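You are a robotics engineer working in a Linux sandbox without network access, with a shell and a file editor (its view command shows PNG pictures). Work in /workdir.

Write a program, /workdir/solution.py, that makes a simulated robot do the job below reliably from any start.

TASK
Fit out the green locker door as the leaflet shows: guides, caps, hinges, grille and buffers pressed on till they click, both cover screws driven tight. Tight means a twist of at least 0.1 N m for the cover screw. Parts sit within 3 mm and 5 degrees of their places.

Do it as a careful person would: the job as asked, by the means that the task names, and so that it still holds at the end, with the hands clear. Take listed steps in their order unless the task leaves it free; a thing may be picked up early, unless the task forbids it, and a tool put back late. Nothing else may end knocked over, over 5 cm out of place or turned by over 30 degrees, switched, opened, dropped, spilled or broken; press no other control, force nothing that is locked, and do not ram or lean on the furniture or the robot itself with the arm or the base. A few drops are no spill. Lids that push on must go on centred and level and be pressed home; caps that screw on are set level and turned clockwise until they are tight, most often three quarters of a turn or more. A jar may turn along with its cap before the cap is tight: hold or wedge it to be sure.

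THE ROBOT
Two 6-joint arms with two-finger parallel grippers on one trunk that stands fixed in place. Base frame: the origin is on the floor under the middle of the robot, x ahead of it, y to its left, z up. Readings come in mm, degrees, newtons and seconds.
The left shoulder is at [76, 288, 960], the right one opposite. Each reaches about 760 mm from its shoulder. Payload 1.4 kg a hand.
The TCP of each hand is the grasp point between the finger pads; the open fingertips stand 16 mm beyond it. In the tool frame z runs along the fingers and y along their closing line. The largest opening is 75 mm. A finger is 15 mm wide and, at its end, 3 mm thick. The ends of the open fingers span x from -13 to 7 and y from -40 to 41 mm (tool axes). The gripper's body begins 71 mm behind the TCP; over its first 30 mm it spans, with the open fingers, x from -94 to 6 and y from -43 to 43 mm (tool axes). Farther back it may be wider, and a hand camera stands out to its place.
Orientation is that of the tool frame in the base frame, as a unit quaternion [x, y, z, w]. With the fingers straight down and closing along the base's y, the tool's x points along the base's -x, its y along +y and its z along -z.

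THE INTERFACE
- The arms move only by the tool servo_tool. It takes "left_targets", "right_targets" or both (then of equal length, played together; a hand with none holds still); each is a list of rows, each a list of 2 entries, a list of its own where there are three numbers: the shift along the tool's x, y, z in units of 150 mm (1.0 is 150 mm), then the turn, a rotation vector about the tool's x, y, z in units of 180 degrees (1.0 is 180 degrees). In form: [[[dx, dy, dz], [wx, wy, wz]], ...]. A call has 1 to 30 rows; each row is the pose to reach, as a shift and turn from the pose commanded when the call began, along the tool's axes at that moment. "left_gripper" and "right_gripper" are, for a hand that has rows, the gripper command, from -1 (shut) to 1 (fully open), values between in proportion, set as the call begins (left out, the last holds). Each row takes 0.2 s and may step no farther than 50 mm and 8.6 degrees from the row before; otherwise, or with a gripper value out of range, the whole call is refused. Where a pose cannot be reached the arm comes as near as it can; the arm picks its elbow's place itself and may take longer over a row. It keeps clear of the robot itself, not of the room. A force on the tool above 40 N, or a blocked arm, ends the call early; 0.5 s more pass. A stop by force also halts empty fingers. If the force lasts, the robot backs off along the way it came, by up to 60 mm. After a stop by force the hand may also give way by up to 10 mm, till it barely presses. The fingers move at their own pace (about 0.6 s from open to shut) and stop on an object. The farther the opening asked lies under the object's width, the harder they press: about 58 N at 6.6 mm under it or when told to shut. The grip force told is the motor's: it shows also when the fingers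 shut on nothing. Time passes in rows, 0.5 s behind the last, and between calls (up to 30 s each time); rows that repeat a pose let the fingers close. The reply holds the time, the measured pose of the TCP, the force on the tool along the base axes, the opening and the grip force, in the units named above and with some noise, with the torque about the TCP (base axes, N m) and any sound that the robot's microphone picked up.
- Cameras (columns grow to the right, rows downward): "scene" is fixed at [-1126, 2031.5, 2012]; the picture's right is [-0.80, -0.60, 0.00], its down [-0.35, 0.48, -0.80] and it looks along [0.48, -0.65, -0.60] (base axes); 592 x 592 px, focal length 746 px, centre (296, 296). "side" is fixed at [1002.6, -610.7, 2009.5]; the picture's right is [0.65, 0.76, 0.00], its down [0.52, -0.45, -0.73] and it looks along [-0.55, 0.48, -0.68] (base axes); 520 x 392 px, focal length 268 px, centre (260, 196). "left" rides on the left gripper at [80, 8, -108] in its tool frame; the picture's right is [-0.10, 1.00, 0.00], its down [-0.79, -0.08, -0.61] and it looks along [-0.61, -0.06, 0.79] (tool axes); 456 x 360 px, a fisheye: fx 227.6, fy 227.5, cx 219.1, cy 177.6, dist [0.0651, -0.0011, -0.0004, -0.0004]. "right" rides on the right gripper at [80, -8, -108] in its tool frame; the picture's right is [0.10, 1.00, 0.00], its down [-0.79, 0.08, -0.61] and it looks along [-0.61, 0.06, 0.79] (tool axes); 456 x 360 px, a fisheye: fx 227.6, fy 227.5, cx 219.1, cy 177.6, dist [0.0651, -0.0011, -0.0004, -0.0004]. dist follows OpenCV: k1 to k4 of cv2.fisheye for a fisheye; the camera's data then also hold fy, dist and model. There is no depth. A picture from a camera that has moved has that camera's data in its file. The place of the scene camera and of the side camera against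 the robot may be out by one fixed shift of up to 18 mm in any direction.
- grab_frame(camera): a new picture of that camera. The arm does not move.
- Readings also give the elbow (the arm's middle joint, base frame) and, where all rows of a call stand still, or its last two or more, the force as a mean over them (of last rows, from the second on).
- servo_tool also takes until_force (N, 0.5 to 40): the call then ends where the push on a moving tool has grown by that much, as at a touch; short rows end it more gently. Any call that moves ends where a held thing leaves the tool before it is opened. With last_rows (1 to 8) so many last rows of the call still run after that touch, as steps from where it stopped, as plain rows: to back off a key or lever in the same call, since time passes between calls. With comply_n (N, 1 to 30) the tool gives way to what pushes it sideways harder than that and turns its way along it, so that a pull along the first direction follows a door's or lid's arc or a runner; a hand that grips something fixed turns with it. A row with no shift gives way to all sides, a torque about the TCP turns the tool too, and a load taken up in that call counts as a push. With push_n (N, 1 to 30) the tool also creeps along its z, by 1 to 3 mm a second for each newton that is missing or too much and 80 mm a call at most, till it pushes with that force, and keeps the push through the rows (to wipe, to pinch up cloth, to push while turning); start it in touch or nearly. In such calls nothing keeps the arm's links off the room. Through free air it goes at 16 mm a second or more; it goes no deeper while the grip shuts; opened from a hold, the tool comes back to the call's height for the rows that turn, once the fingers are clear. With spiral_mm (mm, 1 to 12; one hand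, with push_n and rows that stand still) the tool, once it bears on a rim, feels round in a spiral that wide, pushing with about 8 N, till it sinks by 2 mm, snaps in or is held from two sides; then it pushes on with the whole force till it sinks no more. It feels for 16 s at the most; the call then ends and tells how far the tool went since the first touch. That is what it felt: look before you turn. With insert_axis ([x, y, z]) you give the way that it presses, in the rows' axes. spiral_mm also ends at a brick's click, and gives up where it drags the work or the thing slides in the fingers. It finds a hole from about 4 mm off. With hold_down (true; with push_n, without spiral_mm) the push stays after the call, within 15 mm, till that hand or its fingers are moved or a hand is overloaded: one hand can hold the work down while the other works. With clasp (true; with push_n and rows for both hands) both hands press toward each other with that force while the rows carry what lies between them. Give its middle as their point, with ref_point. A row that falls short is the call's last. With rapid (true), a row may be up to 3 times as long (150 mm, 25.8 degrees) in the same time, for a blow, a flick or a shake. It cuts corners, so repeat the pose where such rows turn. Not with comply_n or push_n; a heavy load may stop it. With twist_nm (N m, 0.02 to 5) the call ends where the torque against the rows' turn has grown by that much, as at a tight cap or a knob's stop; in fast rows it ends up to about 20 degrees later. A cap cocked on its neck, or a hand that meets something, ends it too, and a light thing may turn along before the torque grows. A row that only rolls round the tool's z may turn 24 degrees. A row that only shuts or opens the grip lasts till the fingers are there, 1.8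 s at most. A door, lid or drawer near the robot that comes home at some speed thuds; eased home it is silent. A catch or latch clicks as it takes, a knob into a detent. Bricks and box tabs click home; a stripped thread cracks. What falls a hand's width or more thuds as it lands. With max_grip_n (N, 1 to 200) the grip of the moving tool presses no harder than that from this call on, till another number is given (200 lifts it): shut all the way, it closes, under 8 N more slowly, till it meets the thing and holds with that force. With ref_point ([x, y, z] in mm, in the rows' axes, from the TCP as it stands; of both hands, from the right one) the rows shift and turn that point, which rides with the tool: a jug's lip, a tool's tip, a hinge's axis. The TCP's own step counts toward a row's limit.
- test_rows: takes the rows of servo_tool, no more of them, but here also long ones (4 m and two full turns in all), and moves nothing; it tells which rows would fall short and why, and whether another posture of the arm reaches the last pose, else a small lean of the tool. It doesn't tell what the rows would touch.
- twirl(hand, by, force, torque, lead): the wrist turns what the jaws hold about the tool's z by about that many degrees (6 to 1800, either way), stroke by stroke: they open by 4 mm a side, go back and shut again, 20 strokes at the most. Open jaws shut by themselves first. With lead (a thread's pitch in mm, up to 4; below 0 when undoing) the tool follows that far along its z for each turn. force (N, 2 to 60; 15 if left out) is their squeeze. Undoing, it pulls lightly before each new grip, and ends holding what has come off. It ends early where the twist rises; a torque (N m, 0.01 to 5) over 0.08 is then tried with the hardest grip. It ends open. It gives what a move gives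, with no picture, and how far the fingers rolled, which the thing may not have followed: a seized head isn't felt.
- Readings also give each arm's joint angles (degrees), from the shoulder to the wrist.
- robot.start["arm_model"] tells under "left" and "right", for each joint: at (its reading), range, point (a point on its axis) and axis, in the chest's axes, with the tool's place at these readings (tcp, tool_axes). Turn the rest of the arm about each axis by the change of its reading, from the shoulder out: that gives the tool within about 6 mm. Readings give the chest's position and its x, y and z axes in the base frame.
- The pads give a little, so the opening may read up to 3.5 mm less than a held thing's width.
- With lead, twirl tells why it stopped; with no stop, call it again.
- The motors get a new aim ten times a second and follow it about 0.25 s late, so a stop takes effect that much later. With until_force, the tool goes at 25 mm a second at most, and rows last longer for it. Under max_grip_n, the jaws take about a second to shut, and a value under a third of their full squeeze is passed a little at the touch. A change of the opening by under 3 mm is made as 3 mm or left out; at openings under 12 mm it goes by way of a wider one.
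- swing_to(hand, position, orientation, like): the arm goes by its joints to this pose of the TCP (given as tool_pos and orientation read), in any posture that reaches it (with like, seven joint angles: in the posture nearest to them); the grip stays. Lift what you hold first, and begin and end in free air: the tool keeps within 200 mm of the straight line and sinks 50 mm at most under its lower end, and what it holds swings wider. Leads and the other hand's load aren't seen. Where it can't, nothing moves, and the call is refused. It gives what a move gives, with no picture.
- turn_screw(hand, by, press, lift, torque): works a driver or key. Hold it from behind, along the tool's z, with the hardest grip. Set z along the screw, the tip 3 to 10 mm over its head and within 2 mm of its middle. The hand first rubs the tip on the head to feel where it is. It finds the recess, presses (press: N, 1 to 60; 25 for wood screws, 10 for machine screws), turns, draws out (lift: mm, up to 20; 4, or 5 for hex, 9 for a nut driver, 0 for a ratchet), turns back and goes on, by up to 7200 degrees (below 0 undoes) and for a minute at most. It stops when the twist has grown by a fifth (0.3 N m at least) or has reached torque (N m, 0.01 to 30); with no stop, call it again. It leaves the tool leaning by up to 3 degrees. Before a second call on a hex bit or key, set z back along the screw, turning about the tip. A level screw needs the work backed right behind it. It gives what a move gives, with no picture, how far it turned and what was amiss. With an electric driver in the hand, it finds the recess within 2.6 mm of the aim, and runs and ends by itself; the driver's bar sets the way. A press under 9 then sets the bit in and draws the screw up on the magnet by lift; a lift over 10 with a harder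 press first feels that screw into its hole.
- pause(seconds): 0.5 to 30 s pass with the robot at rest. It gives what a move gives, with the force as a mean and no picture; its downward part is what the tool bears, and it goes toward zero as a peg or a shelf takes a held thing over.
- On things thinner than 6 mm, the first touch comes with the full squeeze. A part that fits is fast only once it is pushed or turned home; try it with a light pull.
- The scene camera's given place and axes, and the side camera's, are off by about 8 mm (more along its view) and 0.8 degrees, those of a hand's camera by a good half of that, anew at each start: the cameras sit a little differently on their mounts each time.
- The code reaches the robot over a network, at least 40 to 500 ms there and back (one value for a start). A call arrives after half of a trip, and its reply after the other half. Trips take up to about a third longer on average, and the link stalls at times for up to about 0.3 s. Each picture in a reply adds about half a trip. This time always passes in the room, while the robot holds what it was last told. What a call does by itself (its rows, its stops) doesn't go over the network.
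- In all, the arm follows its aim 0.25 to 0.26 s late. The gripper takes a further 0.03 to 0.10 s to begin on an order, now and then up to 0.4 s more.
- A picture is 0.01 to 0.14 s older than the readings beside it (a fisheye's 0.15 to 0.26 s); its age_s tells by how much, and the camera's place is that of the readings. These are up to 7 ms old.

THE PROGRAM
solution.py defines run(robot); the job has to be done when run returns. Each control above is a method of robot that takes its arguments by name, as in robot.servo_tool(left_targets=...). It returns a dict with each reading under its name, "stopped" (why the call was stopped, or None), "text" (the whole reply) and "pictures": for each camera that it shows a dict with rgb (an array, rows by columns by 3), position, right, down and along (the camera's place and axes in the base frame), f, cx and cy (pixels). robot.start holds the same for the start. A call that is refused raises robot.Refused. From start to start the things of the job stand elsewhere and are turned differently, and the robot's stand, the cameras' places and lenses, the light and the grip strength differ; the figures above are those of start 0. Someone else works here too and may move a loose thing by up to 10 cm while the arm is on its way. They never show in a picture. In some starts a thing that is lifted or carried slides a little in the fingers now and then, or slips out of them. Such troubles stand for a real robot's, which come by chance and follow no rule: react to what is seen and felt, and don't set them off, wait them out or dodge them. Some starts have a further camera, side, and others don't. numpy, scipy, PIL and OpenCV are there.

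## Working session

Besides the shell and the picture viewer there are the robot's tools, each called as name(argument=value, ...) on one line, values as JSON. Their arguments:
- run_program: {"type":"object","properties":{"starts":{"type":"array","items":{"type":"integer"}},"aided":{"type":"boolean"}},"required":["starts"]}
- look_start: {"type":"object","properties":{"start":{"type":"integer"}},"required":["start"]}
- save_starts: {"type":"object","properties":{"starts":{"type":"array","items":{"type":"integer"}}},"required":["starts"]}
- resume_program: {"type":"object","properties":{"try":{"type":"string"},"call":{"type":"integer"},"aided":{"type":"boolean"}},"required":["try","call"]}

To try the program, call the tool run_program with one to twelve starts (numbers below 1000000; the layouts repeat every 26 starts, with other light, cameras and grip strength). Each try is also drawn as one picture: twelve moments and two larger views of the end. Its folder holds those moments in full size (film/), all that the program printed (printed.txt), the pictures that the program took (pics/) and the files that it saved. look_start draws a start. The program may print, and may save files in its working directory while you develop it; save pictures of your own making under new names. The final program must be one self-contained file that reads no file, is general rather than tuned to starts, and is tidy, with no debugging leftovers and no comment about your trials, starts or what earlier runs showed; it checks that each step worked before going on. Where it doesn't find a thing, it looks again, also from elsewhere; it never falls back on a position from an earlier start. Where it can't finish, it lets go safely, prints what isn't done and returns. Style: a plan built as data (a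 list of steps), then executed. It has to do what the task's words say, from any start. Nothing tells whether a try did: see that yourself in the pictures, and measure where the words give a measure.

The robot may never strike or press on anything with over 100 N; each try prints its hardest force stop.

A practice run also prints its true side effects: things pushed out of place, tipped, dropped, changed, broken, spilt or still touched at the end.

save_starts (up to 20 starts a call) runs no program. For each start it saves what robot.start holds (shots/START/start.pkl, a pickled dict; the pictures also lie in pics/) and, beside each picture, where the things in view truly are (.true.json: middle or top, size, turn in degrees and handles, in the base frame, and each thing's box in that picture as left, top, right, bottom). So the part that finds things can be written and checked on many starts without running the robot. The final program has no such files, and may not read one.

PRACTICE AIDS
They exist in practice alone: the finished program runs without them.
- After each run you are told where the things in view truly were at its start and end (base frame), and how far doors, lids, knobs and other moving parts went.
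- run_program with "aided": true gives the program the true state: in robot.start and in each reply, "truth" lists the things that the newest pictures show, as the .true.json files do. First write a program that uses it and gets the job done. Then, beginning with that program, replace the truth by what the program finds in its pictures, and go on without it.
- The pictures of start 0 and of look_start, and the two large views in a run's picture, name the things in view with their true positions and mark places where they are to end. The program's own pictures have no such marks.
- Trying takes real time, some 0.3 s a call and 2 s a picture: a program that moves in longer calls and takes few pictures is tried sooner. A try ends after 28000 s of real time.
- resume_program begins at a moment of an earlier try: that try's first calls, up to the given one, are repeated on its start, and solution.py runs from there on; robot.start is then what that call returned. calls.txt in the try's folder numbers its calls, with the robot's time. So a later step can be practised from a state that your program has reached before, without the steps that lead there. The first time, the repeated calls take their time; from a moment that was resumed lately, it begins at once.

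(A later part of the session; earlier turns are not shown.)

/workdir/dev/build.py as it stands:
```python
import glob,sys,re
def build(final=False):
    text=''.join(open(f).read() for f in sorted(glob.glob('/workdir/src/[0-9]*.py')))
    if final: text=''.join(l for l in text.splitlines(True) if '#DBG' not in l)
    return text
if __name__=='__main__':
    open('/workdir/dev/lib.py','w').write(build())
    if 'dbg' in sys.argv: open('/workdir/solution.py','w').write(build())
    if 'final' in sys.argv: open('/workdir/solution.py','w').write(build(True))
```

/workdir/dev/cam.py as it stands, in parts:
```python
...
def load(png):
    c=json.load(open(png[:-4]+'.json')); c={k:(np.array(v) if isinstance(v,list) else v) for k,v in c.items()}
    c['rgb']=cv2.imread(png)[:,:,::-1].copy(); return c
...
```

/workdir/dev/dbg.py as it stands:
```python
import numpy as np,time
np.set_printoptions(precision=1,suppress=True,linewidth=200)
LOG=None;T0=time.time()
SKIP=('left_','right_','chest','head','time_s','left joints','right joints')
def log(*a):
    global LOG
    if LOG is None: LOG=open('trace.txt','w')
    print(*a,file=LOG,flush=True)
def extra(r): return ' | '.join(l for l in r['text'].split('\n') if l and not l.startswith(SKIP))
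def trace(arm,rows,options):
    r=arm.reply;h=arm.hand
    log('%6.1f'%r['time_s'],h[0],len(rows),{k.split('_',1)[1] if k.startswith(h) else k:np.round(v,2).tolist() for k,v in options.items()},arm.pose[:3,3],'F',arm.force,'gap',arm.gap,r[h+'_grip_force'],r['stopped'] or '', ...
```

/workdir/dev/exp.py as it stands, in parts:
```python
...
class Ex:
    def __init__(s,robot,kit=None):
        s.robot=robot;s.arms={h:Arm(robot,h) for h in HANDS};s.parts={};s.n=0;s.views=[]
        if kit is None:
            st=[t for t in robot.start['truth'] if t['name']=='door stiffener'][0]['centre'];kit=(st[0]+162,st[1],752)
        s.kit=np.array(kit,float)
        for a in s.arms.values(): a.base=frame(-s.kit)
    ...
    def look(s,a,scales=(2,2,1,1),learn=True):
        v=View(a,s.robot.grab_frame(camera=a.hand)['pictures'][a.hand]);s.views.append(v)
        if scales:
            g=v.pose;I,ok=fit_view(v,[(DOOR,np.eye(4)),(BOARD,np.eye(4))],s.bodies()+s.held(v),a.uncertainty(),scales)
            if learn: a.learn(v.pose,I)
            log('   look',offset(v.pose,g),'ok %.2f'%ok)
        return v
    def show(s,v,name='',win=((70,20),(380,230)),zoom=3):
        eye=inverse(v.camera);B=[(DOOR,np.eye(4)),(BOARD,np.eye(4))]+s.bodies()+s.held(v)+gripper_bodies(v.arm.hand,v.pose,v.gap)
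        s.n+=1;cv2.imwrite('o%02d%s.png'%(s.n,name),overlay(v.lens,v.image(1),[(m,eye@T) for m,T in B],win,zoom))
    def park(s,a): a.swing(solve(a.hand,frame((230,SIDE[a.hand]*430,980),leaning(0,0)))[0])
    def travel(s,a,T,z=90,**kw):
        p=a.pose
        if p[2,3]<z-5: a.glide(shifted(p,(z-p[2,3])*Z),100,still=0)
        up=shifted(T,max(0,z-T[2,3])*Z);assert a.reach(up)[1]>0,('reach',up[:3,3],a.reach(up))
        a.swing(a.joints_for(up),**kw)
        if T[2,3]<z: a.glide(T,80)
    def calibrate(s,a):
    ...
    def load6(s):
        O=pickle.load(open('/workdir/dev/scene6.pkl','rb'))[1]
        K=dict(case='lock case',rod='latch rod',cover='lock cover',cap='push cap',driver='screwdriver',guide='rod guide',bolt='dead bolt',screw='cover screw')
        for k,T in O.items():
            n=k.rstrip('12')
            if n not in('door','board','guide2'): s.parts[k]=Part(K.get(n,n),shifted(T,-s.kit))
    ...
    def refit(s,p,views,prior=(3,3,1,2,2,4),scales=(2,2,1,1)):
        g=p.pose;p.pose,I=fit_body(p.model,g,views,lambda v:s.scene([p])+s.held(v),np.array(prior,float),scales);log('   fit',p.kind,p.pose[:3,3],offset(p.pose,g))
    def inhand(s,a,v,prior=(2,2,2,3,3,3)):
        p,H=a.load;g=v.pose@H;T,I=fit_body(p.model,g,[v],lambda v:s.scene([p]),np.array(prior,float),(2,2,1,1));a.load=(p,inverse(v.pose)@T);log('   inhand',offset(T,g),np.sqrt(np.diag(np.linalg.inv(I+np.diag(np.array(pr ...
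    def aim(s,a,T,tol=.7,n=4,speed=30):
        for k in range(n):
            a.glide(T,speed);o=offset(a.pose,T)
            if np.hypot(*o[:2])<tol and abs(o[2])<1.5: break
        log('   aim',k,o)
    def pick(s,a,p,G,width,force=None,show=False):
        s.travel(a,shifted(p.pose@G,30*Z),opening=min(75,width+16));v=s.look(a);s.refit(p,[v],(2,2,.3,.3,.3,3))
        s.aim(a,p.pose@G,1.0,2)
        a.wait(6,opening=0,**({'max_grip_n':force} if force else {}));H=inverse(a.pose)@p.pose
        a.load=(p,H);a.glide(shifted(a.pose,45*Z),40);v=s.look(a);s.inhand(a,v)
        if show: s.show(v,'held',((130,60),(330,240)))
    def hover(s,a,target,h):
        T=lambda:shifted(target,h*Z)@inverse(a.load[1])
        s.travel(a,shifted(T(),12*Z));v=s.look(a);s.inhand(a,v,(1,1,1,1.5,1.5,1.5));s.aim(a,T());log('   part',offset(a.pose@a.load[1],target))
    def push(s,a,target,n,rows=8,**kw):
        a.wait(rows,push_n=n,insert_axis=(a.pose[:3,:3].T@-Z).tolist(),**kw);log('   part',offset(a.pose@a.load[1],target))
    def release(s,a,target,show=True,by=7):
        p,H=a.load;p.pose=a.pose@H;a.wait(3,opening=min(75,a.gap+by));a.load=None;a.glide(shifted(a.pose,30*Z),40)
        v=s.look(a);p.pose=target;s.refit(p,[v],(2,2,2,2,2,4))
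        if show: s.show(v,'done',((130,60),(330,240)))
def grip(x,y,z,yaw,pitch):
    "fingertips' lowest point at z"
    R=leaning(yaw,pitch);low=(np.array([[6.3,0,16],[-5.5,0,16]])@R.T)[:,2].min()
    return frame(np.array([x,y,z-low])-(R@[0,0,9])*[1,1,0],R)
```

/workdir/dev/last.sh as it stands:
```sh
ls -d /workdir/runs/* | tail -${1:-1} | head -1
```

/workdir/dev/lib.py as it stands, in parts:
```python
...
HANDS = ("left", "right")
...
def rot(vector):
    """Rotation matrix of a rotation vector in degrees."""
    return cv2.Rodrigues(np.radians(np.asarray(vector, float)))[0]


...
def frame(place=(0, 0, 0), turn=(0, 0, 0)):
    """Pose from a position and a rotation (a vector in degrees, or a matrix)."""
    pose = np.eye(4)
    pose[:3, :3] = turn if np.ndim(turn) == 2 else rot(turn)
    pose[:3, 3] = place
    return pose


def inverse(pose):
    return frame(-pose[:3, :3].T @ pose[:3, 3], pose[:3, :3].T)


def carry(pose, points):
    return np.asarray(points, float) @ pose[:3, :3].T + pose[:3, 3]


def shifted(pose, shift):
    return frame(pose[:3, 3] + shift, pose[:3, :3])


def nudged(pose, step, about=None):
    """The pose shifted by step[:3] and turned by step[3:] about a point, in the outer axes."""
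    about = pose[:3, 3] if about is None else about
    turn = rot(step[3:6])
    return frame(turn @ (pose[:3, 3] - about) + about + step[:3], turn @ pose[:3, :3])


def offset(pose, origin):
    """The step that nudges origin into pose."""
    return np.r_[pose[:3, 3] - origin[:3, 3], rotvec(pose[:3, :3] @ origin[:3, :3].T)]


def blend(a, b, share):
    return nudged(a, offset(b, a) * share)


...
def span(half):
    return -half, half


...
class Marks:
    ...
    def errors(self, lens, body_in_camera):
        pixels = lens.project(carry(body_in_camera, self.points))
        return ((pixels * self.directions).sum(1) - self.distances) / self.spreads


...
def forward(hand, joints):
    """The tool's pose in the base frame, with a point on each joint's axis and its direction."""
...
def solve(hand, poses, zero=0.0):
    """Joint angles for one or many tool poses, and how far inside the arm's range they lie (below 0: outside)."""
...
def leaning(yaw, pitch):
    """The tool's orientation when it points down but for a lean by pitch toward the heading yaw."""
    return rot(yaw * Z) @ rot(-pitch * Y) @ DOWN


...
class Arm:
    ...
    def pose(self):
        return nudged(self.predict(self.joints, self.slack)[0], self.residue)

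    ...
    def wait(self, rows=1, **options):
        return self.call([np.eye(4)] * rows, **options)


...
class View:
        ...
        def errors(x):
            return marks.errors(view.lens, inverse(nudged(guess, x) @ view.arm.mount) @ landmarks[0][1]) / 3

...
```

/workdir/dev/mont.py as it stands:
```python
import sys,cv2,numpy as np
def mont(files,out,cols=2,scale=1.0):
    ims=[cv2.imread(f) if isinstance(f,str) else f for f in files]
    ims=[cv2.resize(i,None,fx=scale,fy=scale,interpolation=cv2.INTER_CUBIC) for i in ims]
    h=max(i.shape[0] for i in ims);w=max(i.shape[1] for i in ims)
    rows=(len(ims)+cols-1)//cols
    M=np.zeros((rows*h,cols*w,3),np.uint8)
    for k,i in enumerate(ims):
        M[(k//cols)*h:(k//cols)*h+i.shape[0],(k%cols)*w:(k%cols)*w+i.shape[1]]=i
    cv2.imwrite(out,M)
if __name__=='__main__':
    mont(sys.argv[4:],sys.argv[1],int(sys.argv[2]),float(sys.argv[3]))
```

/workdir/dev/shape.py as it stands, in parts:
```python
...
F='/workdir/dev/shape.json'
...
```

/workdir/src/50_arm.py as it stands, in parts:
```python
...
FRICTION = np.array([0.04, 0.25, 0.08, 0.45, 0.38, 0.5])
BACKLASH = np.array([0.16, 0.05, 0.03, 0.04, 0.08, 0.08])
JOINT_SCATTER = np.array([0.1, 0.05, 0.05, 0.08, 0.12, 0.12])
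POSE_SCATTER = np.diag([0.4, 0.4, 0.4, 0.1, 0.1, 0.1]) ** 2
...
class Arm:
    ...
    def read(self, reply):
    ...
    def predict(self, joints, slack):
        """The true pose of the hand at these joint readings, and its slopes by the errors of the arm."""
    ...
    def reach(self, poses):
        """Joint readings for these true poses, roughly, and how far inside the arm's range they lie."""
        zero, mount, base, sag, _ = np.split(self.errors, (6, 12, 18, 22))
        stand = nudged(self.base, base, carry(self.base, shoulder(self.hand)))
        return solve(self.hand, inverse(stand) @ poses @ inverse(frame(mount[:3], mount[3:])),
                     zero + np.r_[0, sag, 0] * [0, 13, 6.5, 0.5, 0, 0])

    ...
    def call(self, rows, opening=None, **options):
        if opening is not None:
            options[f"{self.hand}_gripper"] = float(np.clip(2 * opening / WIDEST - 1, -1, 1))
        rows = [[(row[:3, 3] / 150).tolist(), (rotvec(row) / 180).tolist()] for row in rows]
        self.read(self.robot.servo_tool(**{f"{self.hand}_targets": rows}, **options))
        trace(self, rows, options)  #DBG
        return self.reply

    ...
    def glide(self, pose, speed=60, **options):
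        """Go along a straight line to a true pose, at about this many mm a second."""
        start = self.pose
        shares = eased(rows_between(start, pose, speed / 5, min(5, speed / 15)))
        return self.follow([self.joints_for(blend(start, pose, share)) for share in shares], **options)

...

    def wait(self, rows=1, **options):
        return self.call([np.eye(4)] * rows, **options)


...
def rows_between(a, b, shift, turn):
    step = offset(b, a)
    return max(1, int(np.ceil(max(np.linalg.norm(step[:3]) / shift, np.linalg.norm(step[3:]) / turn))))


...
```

```bash
cd /workdir
grep -h -A12 -i grille shots/*/pics/*.true.json | tr -d ' \n' | grep -o 'ventgrille[^}]*' | cut -c1-130 | head -3; cd dev && cat > q1.py <<'E'
from lib import *
stands=[(323,-20),(323,-70),(373,30),(373,-20),(373,-70),(373,-120),(373,-170),(423,-70)]
def best(hand,P,heads,tilt=0,skew=0,pmax=45):
    Ts=[];L=[]
    for h in heads:
        for p in range(-20,pmax+1,5):
            for s in (-1,1):
              for k in (-1,1):
                R=rot(Z*(h+k*skew))@rot(X*s*tilt)@leaning(0,p);Ts.append(frame(P-R@[0,0,10],R));L.append(p)
    m=solve(hand,np.array(Ts))[1];ok=m>3
    return (min(abs(np.array(L)[ok])) if ok.any() else None)
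T=dict(case=((-55,0,10),(90,-90)),foll=((-55,0,22),(0,)),bolt=((-46,-26,20),(0,)),guideL=((-70,135,20),(0,90,-90)),guideR=((-40,-135,20),(0,90,-90)),rodL=((-70,80,20),(90,-90)),rodR=((-40,-80,20),(90,-90)),cover=((-55,0,25),(90,-90)),screwL=((-55,68,45),range(-90,91,10)),screwR=((-55,-68,45),range(-90,91,10)),
 grille=((77,0,14),(90,-90)),hingeL=((90,108,15),(0,)),hingeR=((90,-108,15),(0,)),stiff=((22,0,12),(90,-90)),capL=((22,142,18),range(-90,91,10)),capR=((22,-142,18),range(-90,91,10)),bufL=((-92,103,18),range(-90,91,10)))
print(' '*8+''.join('%-15s'%str(s) for s in stands))
for n,(p,heads) in T.items():
    row=''
    for s in stands:
        P=np.array(p)+[s[0]+162,s[1],752];c=[]
        for hand in HANDS:
            b=best(hand,P,heads)
            if b is None:
                t=next((t for t in range(5,50,5) if best(hand,P,heads,tilt=t) is not None),'-');k=next((t for t in range(5,60,5) if best(hand,P,heads,skew=t) is not None),'-')
                b='t%ss%s'%(t,k) if (t,k)!=('-','-') else '--'
            c.append(str(b))
        row+='%-15s'%'|'.join(c)
    print('%-8s'%n+row)
E
python q1.py
```

```text
        (323, -20)     (323, -70)     (373, 30)      (373, -20)     (373, -70)     (373, -120)    (373, -170)    (423, -70)     
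case    0|0            10|0           0|15           15|5           25|0           35|0           45|0           40|0           
foll    0|0            10|0           5|15           15|5           25|0           35|0           t5s5|0         35|10          
bolt    10|0           20|0           10|10          20|5           30|0           45|0           t15s20|0       40|10          
guideL  0|20           0|5            0|40           0|30           0|20           0|10           10|0           0|30           
guideR  35|0           45|0           35|0           45|0           t15s25|0       t30s-|0        --|0           t30s-|0        
rodL    0|5            0|0            0|30           0|20           0|5            15|0           25|0           15|20          
rodR    20|0           30|0           25|0           35|0           45|0           t10s20|0       t30s-|0        t15s25|0       
cover   0|0            10|0           0|15           15|5           25|0           35|0           45|0           40|0           
screwL  0|0            0|0            0|25           0|5            0|0            5|0            25|0           20|15          
screwR  0|0            20|0           0|0            20|0           30|0           40|0           t15s-|0        40|0           
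grille  45|20          t5s10|10       t10s15|t15s25  t15s20|t10s15  t20s35|t10s10  t30s-|t5s10    t40s-|t5s10    t35s-|t20s35   
hingeL  20|45          25|35          25|t35s-       30|t20s-       35|t5s5        45|40          t10s20|35      t5s5|t30s-     
hingeR  t15s25|15      t30s-|15       t15s-|30       t30s-|30       --|25          --|20          --|20          --|35          
stiff   20|15          30|0           15|45          40|15          t5s5|5         t10s20|0       t25s-|0        t20s30|t5s10   
capL    0|30           0|20           0|t15s-        0|40           5|35           15|25          30|15          25|45          
capR    40|0           t10s-|0        40|0           t10s-|0        t35s-|0        --|0           --|0           --|20          
bufL    0|0            0|0            0|20           0|0            0|0            0|0            0|0            0|5            
```

```bash
cd /workdir
cat > solution.py <<'E'
import sys; sys.path.insert(0,'/workdir/dev')
from exp import *
def run(robot):
    e=Ex(robot);e.load6();P=e.parts;L,R=e.arms.values();e.park(L);e.calibrate(R);a=R
    for name,G,w,target,h,F in(('grille',grip(0,0,7,-115,35),50,frame((77,0,2),(0,0,180)),8,(8,15,25)),('hinge1',grip(14.5,0,13,0,25),58,frame((77,-108,2)),12,(8,15,25)),
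          ('stiffener',grip(0,-30,4,90,10),26,frame((22,0,2)),18,(6,)),('cap1',grip(0,0,8,10,10),16,frame((22,-142,3.8)),16,(8,15,25)),('cover',grip(0,0,15,-90,10),56,frame((-55,0,2),(0,0,180)),36,(6,))):
      try:
        log('#',name);e.pick(a,P[name],G,w,show=name in('grille','hinge1'));e.hover(a,target,h)
        if h>20: e.aim(a,shifted(target,6*Z)@inverse(a.load[1]))
        e.push(a,target,F[0])
        if (a.pose@a.load[1])[2,3]>target[2,3]+4: e.push(a,target,8,spiral_mm=4)
        for f in F[1:]: e.push(a,target,f)
        e.release(a,target)
      except Exception as r: log('FAILED',repr(r));a.load=None
E
cat > dev/t.sh <<'E'
R=$(sh /workdir/dev/last.sh $1); sed -n '/^#/,$p' $R/trace.txt | grep -v -e '  look' -e ' {} .*[0-9]  *$' -e ' aim ' | cut -c1-${W:-300}
E
```

```text
(no output)
```

run_program(starts=[9], aided=true)

```text
start 9: the program ran to its end; ended at 252 s after 112 calls; force stops 3, the hardest at 40 N; side effects: none; picture: runs/016_start9/film.png
truly, at the start (base frame, mm): lock case middle [345.0, 225.0, 757.0], turned -90.0 degrees; latch follower middle [420.0, 205.0, 766.0], turned -90.0 degrees; profile barrel middle [490.0, 205.0, 765.0], turned -90.0 degrees; dead bolt middle [652.0, 257.0, 747.0], turned -4.0 degrees; flat latch rod middle [490.0, 325.0, 766.0], turned 0.0 degrees; flat latch rod middle [490.0, 375.0, 766.0], turned 0.0 degrees; green lock cover middle [390.0, -355.0, 768.0], turned 0.0 degrees; door stiffener middle [323.0, -20.0, 760.0], turned -90.0 degrees; rod guide middle [578.0, 420.0, 754.0], turned 113.0 degrees; door buffer middle [600.0, -245.0, 759.0], turned 110.0 degrees; clip-on hinge middle [443.0, -230.0, 765.0], turned -15.0 degrees; cover screw middle [315.0, -285.0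, 756.0], turned 149.0 degrees; rod guide middle [469.0, 287.0, 760.0], turned -122.0 degrees; push cap middle [547.0, -301.0, 761.0], turned -173.0 degrees; door buffer middle [621.0, -177.0, 759.0], turned 29.0 degrees; clip-on hinge middle [529.0, -358.0, 765.0], turned 62.0 degrees
truly, at the end (base frame, mm): lock case middle [345.0, 225.0, 757.0], turned -90.0 degrees; latch follower middle [420.0, 205.0, 766.0], turned -90.0 degrees; profile barrel middle [490.0, 205.0, 765.0], turned -90.0 degrees; dead bolt middle [652.0, 257.0, 747.0], turned -4.0 degrees; flat latch rod middle [491.0, 325.0, 766.0], turned 0.0 degrees; flat latch rod middle [491.0, 375.0, 766.0], turned 0.0 degrees; green lock cover middle [430.0, -20.0, 772.0], turned 90.0 degrees; door stiffener middle [522.0, -18.0, 772.0], turned -90.0 degrees; rod guide middle [578.0, 420.0, 754.0], turned 114.0 degrees; push cap middle [693.0, -69.0, 748.0], turned -135.0 degrees; door buffer middle [601.0, -243.0, 759.0], turned 64.0 degrees; clip-on hinge middle [565.0, -128.0, 768.0], turned -90.0 degrees; cover screw middle [315.0, -284.0, 756.0], turned 101.0 degrees; rod guide middle [469.0, 287.0, 760.0], turned -121.0 degrees; push cap middle [552.0, -165.0, 763.0], turned -100.0 degrees; door buffer middle [622.0, -176.0, 759.0], turned 50.0 degrees
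```

```bash
cd /workdir && sh dev/t.sh; R=$(sh dev/last.sh); cd dev; python mont.py ../v/a.png 4 0.62 $R/o*.png
```

```text
# grille
  31.3 r 23 {'gripper': 0.76} [ 126.9 -327.4   87.7] F [-5.4  0.2  0.9] gap 66.0 0.0  
   fit grille [ 132.7 -334.5    0.3] [ 1.7 -1.5  0.3  0.1  0.1 -0.3]
  38.3 r 6 {'gripper': -1.0} [ 129.9 -331.1   23.6] F [-3.2  0.8  1.2] gap 35.0 50.4  
   inhand [ 2.7  0.8  2.5  3.7 -1.8 -0.3] [0.6 0.7 0.5 0.5 0.6 0.7]
   inhand [-1.1  0.6 -0.4  1.3  1.2 -2. ] [0.3 0.6 0.3 0.2 0.6 0.4]
   part [ 3.4  3.6 11.7  1.  -0.9  0.2]
  59.0 r 8 {'push_n': 8, 'insert_axis': [0.6, 0.1, 0.79]} [80.1 -3.2 35.7] F [ 1.8  0.3 10.3] gap 35.0 50.6  
   part [ 3.9  3.2 12.5  0.8 -0.9  0.1]
  75.9 r 8 {'push_n': 8, 'insert_axis': [0.6, 0.1, 0.79], 'spiral_mm': 4} [81.2 -2.8 37.2] F [3.1 1.4 9.3] gap 34.7 50.9  the right tool went since the first touch: [0.2, 1.0, 0.3]
   part [ 5.   3.2 13.9 -0.2 -0.4 -1.2]
  78.2 r 8 {'push_n': 15, 'insert_axis': [0.59, 0.1, 0.8]} [80.9 -3.  35.5] F [-8.2 -4.2 16.9] gap 34.7 50.0  
   part [ 4.7  3.  12.2 -0.2 -0.5 -1.2]
  80.5 r 8 {'push_n': 25, 'insert_axis': [0.59, 0.1, 0.8]} [80.2 -1.6 32.9] F [-8.3 -5.5 25.4] gap 34.7 50.2  
   part [ 4.   4.5  9.7  0.3 -0.4 -0.9]
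  81.5 r 3 {'gripper': 0.11} [78.3 -3.7 23.9] F [ 6.1  2.8 -3. ] gap 41.9 0.0 stopped in row 1 (right hand): the force on the tool passed its limit at 40 N (the readings are from after the stop); the commanded pose is now the measured one stops so far: 1, the hardest at 40 N | stopped in row 1 (righ
  83.6 r 7 {} [80.3 -2.7 59.2] F [ 3.1  1.8 -3.8] gap 44.9 0.1  stops so far: 1, the hardest at 40 N
   fit grille [78.5  0.6 -0.3] [ 1.5  0.6 -2.3  0.9  0.6 -2.8]
# hinge1
  85.6 r 3 {} [81.1 -3.2 89.5] F [ 2.4  0.9 -3.9] gap 44.9 0.1  stops so far: 1, the hardest at 40 N
  88.3 r 10 {'gripper': 0.97} [ -38.6 -205.1   90.4] F [ 6.1  1.6 -1.9] gap 73.8 0.1  stops so far: 1, the hardest at 40 N
  89.9 r 4 {} [ -41.1 -203.8   59.1] F [-7.2 -0.8  1.5] gap 73.8 0.1  stops so far: 1, the hardest at 40 N
   fit hinge [ -44.1 -215.1    0.8] [-0.6 -0.2  0.8  0.2  0.  -0.1]
  92.7 r 8 {} [ -40.8 -204.8   31.4] F [-0.1  0.   3.5] gap 73.8 0.0  stops so far: 1, the hardest at 40 N
  94.8 r 6 {'gripper': -1.0} [ -40.5 -204.6   31.3] F [ 2.5 -0.5  4.8] gap 56.8 50.8  stops so far: 1, the hardest at 40 N
  97.3 r 9 {} [ -42.  -204.6   75.5] F [ 0.7  0.2 -4.9] gap 56.8 51.2  stops so far: 1, the hardest at 40 N
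   inhand [ 0.5 -0.5  0.5  0.9 -0.1 -0.2] [0.1 0.2 0.2 0.6 0.5 0.6]
  98.8 r 1 {} [ -40.6 -204.7   90.9] F [ 0.9  0.  -4.2] gap 56.8 50.6  stops so far: 1, the hardest at 40 N
 102.7 r 16 {} [  88.  -108.2   89.3] F [0.7 0.1 0.4] gap 56.8 51.0  stops so far: 1, the hardest at 40 N
 104.7 r 6 {} [  89.4 -108.7   55.2] F [ 0.3 -0.4  1.8] gap 56.8 51.3  stops so far: 1, the hardest at 40 N
   inhand [ 0.6  0.  -0.4  0.1 -1.9 -0.2] [0.2 0.1 0.2 0.4 0.7 0.5]
 106.7 r 4 {} [  89.4 -107.6   44.8] F [-11.   -4.2  -0.6] gap 56.8 50.9  stops so far: 1, the hardest at 40 N
   part [ 0.1  0.5 13.  -0.1 -0.1 -0.2]
 109.0 r 8 {'push_n': 8, 'insert_axis': [0.38, 0.01, 0.92]} [  88.9 -107.7   32. ] F [-5.9 -2.5 11.3] gap 56.8 51.3  stops so far: 1, the hardest at 40 N
   part [-0.6  0.3  0.3 -0.1  0.1 -0.3]
 111.3 r 8 {'push_n': 15, 'insert_axis': [0.38, 0.01, 0.93]} [  88.6 -107.6   30.6] F [-10.8  -4.7  15.9] gap 56.8 52.0  heard: snap | stops so far: 1, the hardest at 40 N
   part [-0.9  0.5 -1.1 -0.1  0.2 -0.3]
 113.7 r 8 {'push_n': 25, 'insert_axis': [0.38, 0.01, 0.93]} [  88.  -107.8   28.7] F [-3.9 -1.2 25.6] gap 56.8 51.0  stops so far: 1, the hardest at 40 N
   part [-1.7  0.2 -3.  -0.1  0.4 -0.3]
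 114.6 r 3 {'gripper': 0.7} [  89.5 -107.3   20.9] F [8.3 3.5 3.5] gap 66.9 0.0 stopped in row 2 (right hand): the force on the tool passed its limit at 40 N (the readings are from after the stop); the commanded pose is now the measured one stops so far: 2, the hardest at 40 N | stopped in row 2 (ri
 116.8 r 7 {} [  88.7 -107.4   49.3] F [ 0.2  0.1 -3.1] gap 66.9 0.0  stops so far: 2, the hardest at 40 N
   fit hinge [  76.6 -108.2    2.6] [-0.4 -0.2  0.6  0.4 -1.3  0.5]
# stiffener
 119.1 r 5 {} [  89.2 -107.5   89.9] F [ 1.2  0.4 -3.7] gap 66.9 0.1  stops so far: 2, the hardest at 40 N
 123.4 r 18 {'gripper': 0.12} [-161.5  -33.4   90. ] F [ 5.2  5.5 -0.2] gap 42.1 0.1  stops so far: 2, the hardest at 40 N
 125.3 r 6 {} [-162.   -31.4   51.5] F [ 0.5 -1.9  2.6] gap 42.1 0.0  stops so far: 2, the hardest at 40 N
   fit stiffener [-162.2    1.5   -0.2] [-0.2  1.5 -0.2  0.1 -0.1 -0.1]
 128.4 r 9 {} [-163.3  -30.7   20.9] F [ 0.5 -0.4  5.7] gap 42.1 0.1  stops so far: 2, the hardest at 40 N
 129.5 r 2 {} [-163.2  -30.5   20.8] F [-5.5 -4.9  2.5] gap 41.9 0.1  stops so far: 2, the hardest at 40 N
 131.6 r 6 {'gripper': -1.0} [-162.2  -29.7   21. ] F [-4.  -4.3  4.9] gap 25.8 51.1  stops so far: 2, the hardest at 40 N
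 134.2 r 9 {} [-163.6  -31.4   63.8] F [ 0.   1.9 -6. ] gap 25.8 51.3  stops so far: 2, the hardest at 40 N
   inhand [-0.2 -0.5  0.8  0.3  0.7 -0.1] [0.1 1.6 0.5 0.3 0.2 0.1]
 136.0 r 3 {} [-163.1  -30.9   90. ] F [ 0.7  0.9 -6.3] gap 25.8 51.0  stops so far: 2, the hardest at 40 N
 138.5 r 9 {} [ 21.4 -30.1  90.3] F [-5.8 -4.  -1.4] gap 25.8 50.8  stops so far: 2, the hardest at 40 N
 140.5 r 6 {} [ 22.6 -30.7  52. ] F [3.  0.4 0.3] gap 25.8 51.1  stops so far: 2, the hardest at 40 N
   inhand [ 0.1 -0.6  0.3 -0.3 -0.5  0. ] [0.1 0.8 0.4 0.3 0.3 0.1]
 142.6 r 4 {} [ 23.8 -29.8  41.6] F [-3.  -2.4  1.3] gap 25.8 51.2  stops so far: 2, the hardest at 40 N
 143.7 r 2 {} [ 21.4 -30.2  37.9] F [12.3  7.2 -2.7] gap 25.8 51.2  stops so far: 2, the hardest at 40 N
 144.8 r 2 {} [ 20.7 -30.6  40.2] F [ 2.   1.7 -4.3] gap 25.8 50.9  stops so far: 2, the hardest at 40 N
 145.9 r 2 {} [ 24.5 -28.8  42.5] F [-12.   -7.8  -2.1] gap 25.8 50.9  stops so far: 2, the hardest at 40 N
   part [ 2.5  1.3 20.3 -0.  -0.5 -0.1]
 148.3 r 8 {'push_n': 6, 'insert_axis': [0.17, 0.01, 0.98]} [ 25.3 -28.   36.6] F [-10.5  -7.2   6. ] gap 25.8 50.9  stops so far: 2, the hardest at 40 N
   part [ 3.4  2.1 14.5  0.1 -0.6 -0.2]
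 165.2 r 8 {'push_n': 8, 'insert_axis': [0.17, 0.02, 0.98], 'spiral_mm': 4} [ 25.9 -29.2  35.4] F [6.4 6.9 9.4] gap 25.8 51.6  the right tool went since the first touch: [1.0, 0.1, -0.1] | stops so far: 2, the hardest at 40 N
   part [ 4.8  1.2 13.7  0.8 -1.7 -0.8]
 167.4 r 3 {'gripper': -0.13} [ 26.4 -28.8  36.5] F [8.7 5.7 2.6] gap 33.4 3.1  stops so far: 2, the hardest at 40 N
 169.4 r 7 {} [ 20.2 -32.7  50.3] F [-2.8 -2.6 -1. ] gap 32.7 0.0 stopped in row 4 (right hand): the held thing left the tool; the commanded pose is now the measured one stops so far: 2, the hardest at 40 N | stopped in row 4 (right hand): the held thing left the tool; the commanded pose is now the 
   fit stiffener [23.  -0.1  1.2] [ 1.  -0.1 -0.8  5.3  2.6 -0.5]
# cap1
 171.5 r 3 {} [ 21.4 -33.5  87.3] F [-0.7  0.3 -2. ] gap 32.7 0.0  stops so far: 2, the hardest at 40 N
 175.4 r 16 {'gripper': -0.15} [  61.  -279.5   87.5] F [11.8  0.2 -1. ] gap 32.7 0.2  stops so far: 2, the hardest at 40 N
 177.3 r 6 {} [  60.1 -280.6   56.4] F [-7.3  1.1  2.7] gap 32.7 0.0  stops so far: 2, the hardest at 40 N
   fit push cap [  63.3 -281.    -0. ] [ 1.1 -0.1 -0.   0.   0.   0. ]
 180.3 r 9 {} [  62.5 -281.7   24.5] F [ 0.4 -0.4  2.4] gap 32.7 0.0  stops so far: 2, the hardest at 40 N
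 182.4 r 6 {'gripper': -1.0} [  62.4 -282.1   24.3] F [-1.1  0.3  2.6] gap 15.0 51.3  stops so far: 2, the hardest at 40 N
 185.0 r 9 {} [  60.7 -282.5   67.3] F [ 1.5  0.2 -2.9] gap 15.0 51.2  stops so far: 2, the hardest at 40 N
   inhand [ 1.2 -0.5 -1.7 -0.6  0.6  0.5] [0.7 0.2 0.8 0.9 1.1 1.8]
 186.8 r 3 {} [  61.3 -282.7   91.3] F [-0.8  0.6 -3.1] gap 15.0 51.4  stops so far: 2, the hardest at 40 N
 189.1 r 8 {} [  18.4 -142.7   90. ] F [10.   3.1 -1.2] gap 15.0 51.1  stops so far: 2, the hardest at 40 N
 191.0 r 6 {} [  20.7 -142.2   59. ] F [-1.5 -0.3  2.9] gap 15.0 50.9  stops so far: 2, the hardest at 40 N
   inhand [-0.   0.1 -0.2 -0.4  0.5  0.1] [0.5 0.2 0.6 0.9 0.9 1.3]
 193.5 r 6 {} [  19.3 -142.6   46.1] F [-2.   0.1  3. ] gap 15.0 51.2  stops so far: 2, the hardest at 40 N
   part [-0.1  0.4 16.2 -0.2 -0.   0.1]
 195.8 r 8 {'push_n': 8, 'insert_axis': [0.2, -0.01, 0.98]} [  18.7 -142.8   43.3] F [-6.3 -1.4 10.2] gap 15.0 50.8  stops so far: 2, the hardest at 40 N
   part [-0.7  0.2 13.4 -0.2  0.1  0.1]
 212.7 r 8 {'push_n': 8, 'insert_axis': [0.19, -0.01, 0.98], 'spiral_mm': 4} [  18.3 -143.1   42.8] F [ 5.2  1.3 10.8] gap 15.0 51.1  the right tool went since the first touch: [0.0, 0.5, -0.1] | stops so far: 2, the hardest at 40 N
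   part [-1.  -0.  12.8 -0.2 -0.2  0.5]
 215.0 r 8 {'push_n': 15, 'insert_axis': [0.2, -0.0, 0.98]} [  18.3 -143.2   42. ] F [-6.3 -2.1 17.7] gap 15.0 51.2  stops so far: 2, the hardest at 40 N
   part [-1.  -0.1 12.  -0.2 -0.1  0.5]
 217.4 r 8 {'push_n': 25, 'insert_axis': [0.2, -0.0, 0.98]} [  18.1 -143.2   40.3] F [-1.6 -1.1 26.7] gap 15.0 51.1  stops so far: 2, the hardest at 40 N
   part [-1.4 -0.2 10.3 -0.3  0.   0.5]
 218.3 r 3 {'gripper': -0.41} [  19.3 -141.9   36.8] F [3.1 0.8 4.5] gap 22.3 2.2 stopped in row 2 (right hand): the force on the tool passed its limit at 40 N (the readings are from after the stop); the commanded pose is now the measured one stops so far: 3, the hardest at 40 N | stopped in row 2 (
 220.4 r 7 {} [  17.4 -142.7   66. ] F [ 2.3 -0.1 -3. ] gap 25.3 0.1  stops so far: 3, the hardest at 40 N
   fit push cap [  21.7 -141.5    3.8] [-0.3  0.5  0.   0.1 -1.2  1.1]
# cover
 222.3 r 3 {} [  16.6 -142.5   90.1] F [ 1.4  0.1 -3.5] gap 25.3 0.1  stops so far: 3, the hardest at 40 N
 225.0 r 10 {'gripper': 0.92} [ -97.2 -335.    91.5] F [ 7.5 -0.2 -1.8] gap 71.5 0.0  stops so far: 3, the hardest at 40 N
 226.6 r 4 {} [ -96.5 -335.3   61.6] F [-0.1  1.   2.1] gap 71.5 0.0  stops so far: 3, the hardest at 40 N
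   fit lock cover [ -96.4 -334.5    0.1] [-1.4  0.5  0.1  0.   0.3 -0.2]
 229.4 r 8 {} [ -98.2 -334.9   31.8] F [-0.5 -0.7  2.7] gap 71.5 0.1  stops so far: 3, the hardest at 40 N
 231.6 r 6 {'gripper': -1.0} [ -97.5 -334.5   31.7] F [ 5.  -1.3  2.7] gap 55.7 50.7  stops so far: 3, the hardest at 40 N
 234.1 r 9 {} [ -99.4 -334.    75.8] F [ 1.4 -0.3 -5.2] gap 55.7 51.4  stops so far: 3, the hardest at 40 N
   inhand [ 1.3 -0.1  0.8 -0.5 -0.3  0. ] [0.1 0.1 0.1 0.3 0.1 0. ]
 235.7 r 1 {} [ -97.8 -334.5   90. ] F [ 0.6  0.9 -4.6] gap 55.7 51.4  stops so far: 3, the hardest at 40 N
 239.8 r 17 {} [-57.3  -1.6  89.8] F [-8.1 -6.4 -1.2] gap 55.7 50.6  stops so far: 3, the hardest at 40 N
 240.9 r 2 {} [-53.8  -2.2  80.1] F [-4.2 -2.4  0.1] gap 55.7 50.9  stops so far: 3, the hardest at 40 N
   inhand [-0.1  0.1  0.   0.1  0.2  0. ] [0.1 0.1 0.1 0.1 0.3 0. ]
 243.0 r 4 {} [-54.8  -2.8  68.2] F [0.8 0.  0.8] gap 55.7 51.5  stops so far: 3, the hardest at 40 N
   part [ 0.  -0.2 35.4  0.3 -0.1  0.1]
 245.4 r 8 {} [-55.3  -2.5  39.1] F [-3.5 -3.4  1.7] gap 55.7 50.6  stops so far: 3, the hardest at 40 N
 247.7 r 8 {'push_n': 6, 'insert_axis': [0.17, -0.01, 0.99]} [-55.   -2.3  33.5] F [2.8 1.7 7.6] gap 55.7 50.9  stops so far: 3, the hardest at 40 N
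   part [-0.1 -0.   0.7 -0.2 -0.  -0.5]
 249.2 r 3 {'gripper': 0.67} [-55.   -2.5  30.2] F [1.8 0.5 1.2] gap 62.8 0.1  stops so far: 3, the hardest at 40 N
 251.3 r 7 {} [-55.6  -2.8  60. ] F [ 0.7  1.7 -3.9] gap 62.8 0.1  stops so far: 3, the hardest at 40 N
   fit lock cover [-54.5  -0.4   3.8] [ 0.5 -0.4  1.8 -0.1 -0.1 -0.5]
```

View /workdir/v/a.png

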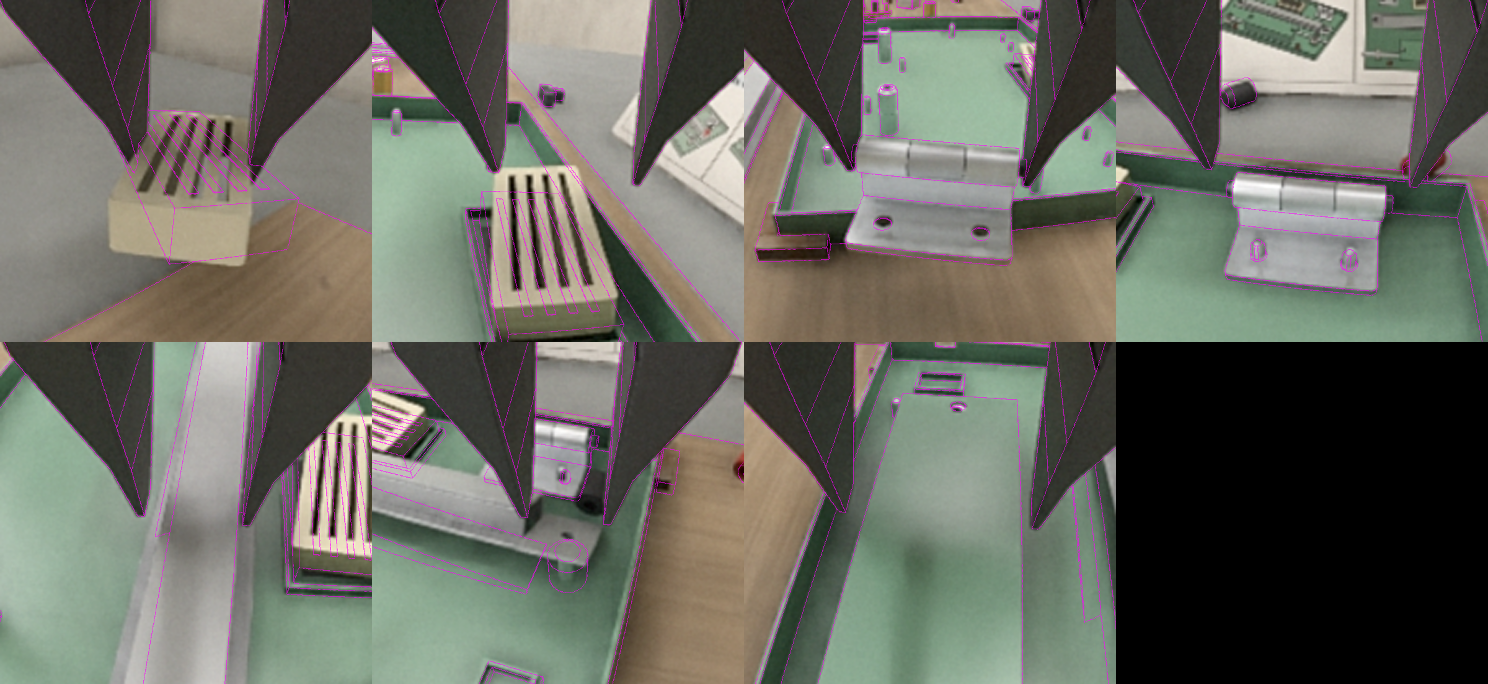

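```bash
cd /workdir
cd dev && cat > q2.py <<'E'
import json,glob,numpy as np
for s in range(26):
    T={}
    for f in glob.glob('../shots/%d/pics/*.true.json'%s):
        t=json.load(open(f));t=t['things'] if isinstance(t,dict) else t
        for x in t: T[x['name'],tuple(x['centre'])]=x
    out=[]
    for x in T.values():
        c=x['centre'];r=min(np.hypot(c[0]-60,c[1]-300),np.hypot(c[0]-60,c[1]+300))
        if r>590: out.append('%s(%d,%d,%d)r%d y%d t%d'%(x['name'].split()[-1],*c,r,x['yaw'],x['tilt']))
    st=[x for x in T.values() if 'stiff' in x['name']][0]['centre']
    print(s,len(T),(int(st[0]+162),int(st[1])),'; '.join(out))
E
python q2.py
```

```text
0 16 (535, -120) cap(730,-86,748)r703 y99 t89; buffer(691,-327,751)r631 y-7 t0
1 16 (535, 30) buffer(674,-260,759)r615 y84 t90
2 16 (535, -120) bolt(650,114,764)r618 y82 t0; buffer(667,-292,759)r607 y172 t90; cap(671,-362,761)r614 y-127 t0; buffer(666,-319,759)r606 y97 t90
3 16 (535, -20) cap(673,-122,761)r638 y91 t0; buffer(656,-243,759)r598 y110 t90; cap(730,-307,748)r670 y-91 t88
4 16 (535, -120) cap(665,-334,761)r605 y134 t0; buffer(675,-379,759)r620 y-24 t90
5 16 (485, -20) 
6 16 (535, -120) cap(671,-157,761)r627 y-160 t0; buffer(666,-350,759)r608 y154 t90
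7 16 (535, 30) bolt(667,340,764)r608 y-79 t0; buffer(657,-180,759)r608 y-165 t90; buffer(671,-74,759)r651 y-76 t90
8 16 (535, -70) guide(665,253,760)r606 y119 t90; buffer(667,-297,759)r607 y165 t90; cap(665,-341,761)r606 y40 t0
9 16 (485, -20) bolt(652,257,747)r593 y-4 t94
10 16 (535, -170) bolt(663,91,764)r638 y-138 t0; buffer(666,-387,759)r612 y-156 t90; buffer(667,-461,759)r627 y140 t90
11 16 (535, -70) bolt(667,206,764)r614 y-91 t0; cap(674,-371,761)r618 y-71 t0; buffer(667,-287,759)r607 y16 t90; buffer(671,-339,759)r612 y41 t90
12 16 (485, -20) cap(624,28,761)r626 y30 t0; buffer(662,-199,747)r610 y123 t90
13 16 (515, -118) buffer(662,-295,759)r602 y83 t90
14 16 (535, -120) bolt(642,104,764)r614 y171 t0; cap(668,-331,761)r608 y175 t0; buffer(665,-412,759)r615 y21 t90
15 16 (485, -70) hinge(646,-430,753)r600 y106 t0
16 16 (485, -20) 
17 16 (485, -70) 
18 16 (535, -70) bolt(651,135,764)r613 y104 t0
19 16 (585, -70) bolt(652,215,764)r598 y102 t0
20 16 (535, 30) cap(669,-172,761)r622 y174 t0; cap(730,-270,748)r670 y-80 t90
21 16 (546, -198) bolt(683,77,761)r661 y111 t36; cap(635,-474,761)r600 y3 t0
22 16 (535, -120) bolt(655,139,764)r616 y-78 t0; cap(668,-420,761)r619 y39 t0; buffer(713,-335,747)r653 y138 t90
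23 16 (585, -70) buffer(751,-377,747)r695 y49 t90; cap(743,-245,748)r685 y-110 t88
24 16 (535, -20) barrel(660,303,765)r600 y114 t0; buffer(664,-326,759)r604 y140 t90; buffer(688,-288,751)r628 y-31 t180
25 16 (485, -20) buffer(620,22,759)r625 y93 t90
```

```bash
cd /workdir
python - <<'E'
import re
p='/workdir/src/50_arm.py';s=open(p).read()
s=s.replace('''    def wait(self, rows=1''','''    def creep(self, aim, shift=(0, 0, 0), span=40):
        """Take one small step: on by this shift, and part of the way to the aim that the last step missed.

        The sticky wrist joints are spared, unless a miss in heading matters for a load of this span."""
        weights = np.r_[1, 1, 1, 0.7, 0.7, np.radians(span)]
        slopes = self.predict(self.joints, self.slack)[1][:, :6] * weights[:, None]
        step = 0.7 * np.linalg.solve(slopes.T @ slopes + np.diag(STICKINESS ** 2), slopes.T @ (weights * offset(aim, self.pose)))
        step += self.reach(shifted(aim, shift))[0] - self.reach(aim)[0]
        step -= (np.clip(self.slack - 2 * step, -BACKLASH, BACKLASH) - self.slack) * (1 + self.errors[22:])
        self.drag = np.clip(self.drag + step / FRICTION, -1, 1)
        row = inverse(forward(self.hand, self.joints)[0]) @ forward(self.hand, self.joints + step)[0]
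        count = rows_between(np.eye(4), row, 6, 3)
        return not self.call([blend(np.eye(4), row, (k + 1) / count) for k in range(count)])["stopped"]

    def wait(self, rows=1''')
s=s.replace("JOINT_SCATTER =","STICKINESS = np.array([0.3, 0.6, 0.3, 2.5, 2.5, 0.8])\nJOINT_SCATTER =",1)
open(p,'w').write(s)
p='/workdir/dev/dbg.py';s=open(p).read()
s=s.replace("if l and not l.startswith(SKIP))","if l and not l.startswith(SKIP+('stop',)))").replace("r['stopped'] or ''","(r['stopped'] or '')[:110]").replace("for k,v in options.items()}","for k,v in options.items() if k!='insert_axis'}")
open(p,'w').write(s)
E
cat >> dev/exp.py <<'E'
class Ex2(Ex):
    def lower(s,a,T,h0,h1,span=40,step=1.5):
        n=int(np.ceil((h0-h1)/step));out=[]
        for h in np.linspace(h0,h1,n+1)[:-1]:
            a.creep(shifted(T,h*Z),-Z*(h0-h1)/n,span);out.append(offset(a.pose,shifted(T,(h-(h0-h1)/n)*Z)))
        log('   lower',np.hypot(*np.array(out)[:,:2].T),out[-1])
    def hover(s,a,target,h,span=40):
        T=lambda:target@inverse(a.load[1])
        s.travel(a,shifted(T(),(h+14)*Z));v=s.look(a);s.inhand(a,v,(1,1,1,1.5,1.5,1.5));s.lower(a,T(),h+14,h+5,span);v=s.look(a);log('   seen',offset(a.pose@a.load[1],target));s.lower(a,T(),h+5,h,span,1.2)
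    def relax(s,a): a.wait(5,push_n=1,insert_axis=(a.pose[:3,:3].T@-Z).tolist())
    def press(s,a,T,forces):
        s.travel(a,shifted(T,15*Z),opening=8);s.look(a);s.lower(a,T,15,4,step=3)
        for f in forces: a.wait(8,push_n=f,insert_axis=(a.pose[:3,:3].T@-Z).tolist())
        s.relax(a);a.glide(shifted(a.pose,40*Z))
E
cat > solution.py <<'E'
import sys,traceback; sys.path.insert(0,'/workdir/dev')
from exp import *
def run(robot):
    e=Ex2(robot);e.load6();P=e.parts;L,R=e.arms.values();e.park(L);e.calibrate(R);a=R
    tilt=nudged(frame((77+1.2,0,2),(0,0,180)),np.array([0,0,0,0,-15,0]),np.array([61,0,2]))
    for name,G,w,target,h,F,span in(('grille',grip(0,0,9,-90,15),34,tilt,6,(3,),50),
          ('stiffener',grip(0,-30,4,90,10),26,frame((22,0,2)),16,(5,),150),('cap1',grip(0,0,8,10,10),16,frame((22,-142,3.8)),15,(6,12,18,25),20),('cover',grip(0,0,15,-90,10),56,frame((-55,0,2),(0,0,180)),4,(5,),70)):
      try:
        log('#',name);e.pick(a,P[name],G,w)
        if name=='cover': e.travel(a,shifted(target,45*Z)@inverse(a.load[1]));e.look(a);e.lower(a,target@inverse(a.load[1]),45,40)
        e.hover(a,target,h,span)
        e.push(a,target,F[0])
        if (a.pose@a.load[1])[2,3]>target[2,3]+8 and name!='cap1': e.push(a,target,8,spiral_mm=4)
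        for f in F[1:]: e.push(a,target,f)
        e.relax(a);e.release(a,frame((77,0,2),(0,0,180)) if name=='grille' else target)
        if name=='grille': e.press(a,grip(77,0,18,25,30),(8,14,20));v=e.look(a);e.refit(P[name],[v]);e.show(v,'',((130,60),(330,240)))
      except Exception as r: log('FAILED',traceback.format_exc());a.load=None
    log('# screw');p=P['screw2'];e.travel(a,frame(p.middle+[-10,0,45],leaning(0,20)));v=e.look(a);e.refit(p,[v],(2,2,.5,5,5,15))
    foot=-p.pose[:3,2];yaw=np.degrees(np.arctan2(foot[1],foot[0]));head=carry(p.pose,(0,0,16));log('foot',foot,yaw,head)
    best=None
    for hd,pitch in((yaw,42),(yaw+180,-38),(yaw+180,-33),(yaw,46),(yaw,38)):
        T=grip(0,0,1,hd,pitch);T=shifted(T,(head-carry(T,(1,0,10)))*[1,1,0]);G=inverse(p.pose)@T
        for spin in range(0,360,10):
            target=frame((-55,-68,31),(0,0,spin));m=min(a.reach(T)[1],a.reach(target@G)[1],a.reach(shifted(target@G,45*Z))[1],a.reach(shifted(T,60*Z))[1])
            if best is None or m>best[0]: best=(m,hd,pitch,spin,G,target)
    log(best[:4]);G,target=best[4:]
    e.pick(a,p,G,11,show=True);e.hover(a,target,5,10);e.push(a,target,3);e.relax(a);p.pose=a.pose@a.load[1];e.release(a,p.pose)
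    T=grip(-55,-68,carry(p.pose,(0,0,12))[2],20,0);e.travel(a,shifted(T,15*Z),opening=20);e.look(a);e.lower(a,T,15,0,step=3)
    for k in range(2):
        r=robot.twirl(hand='right',by=720,force=15,lead=1.0,torque=0.2);a.read(r);log('twirl',a.pose[:3,3],dbg.extra(r),r['stopped'],r['time_s']);v=e.look(a);e.show(v,'',((130,60),(330,240)))
    log(list(r))
E
cd dev && python build.py
```

```text
(no output)
```

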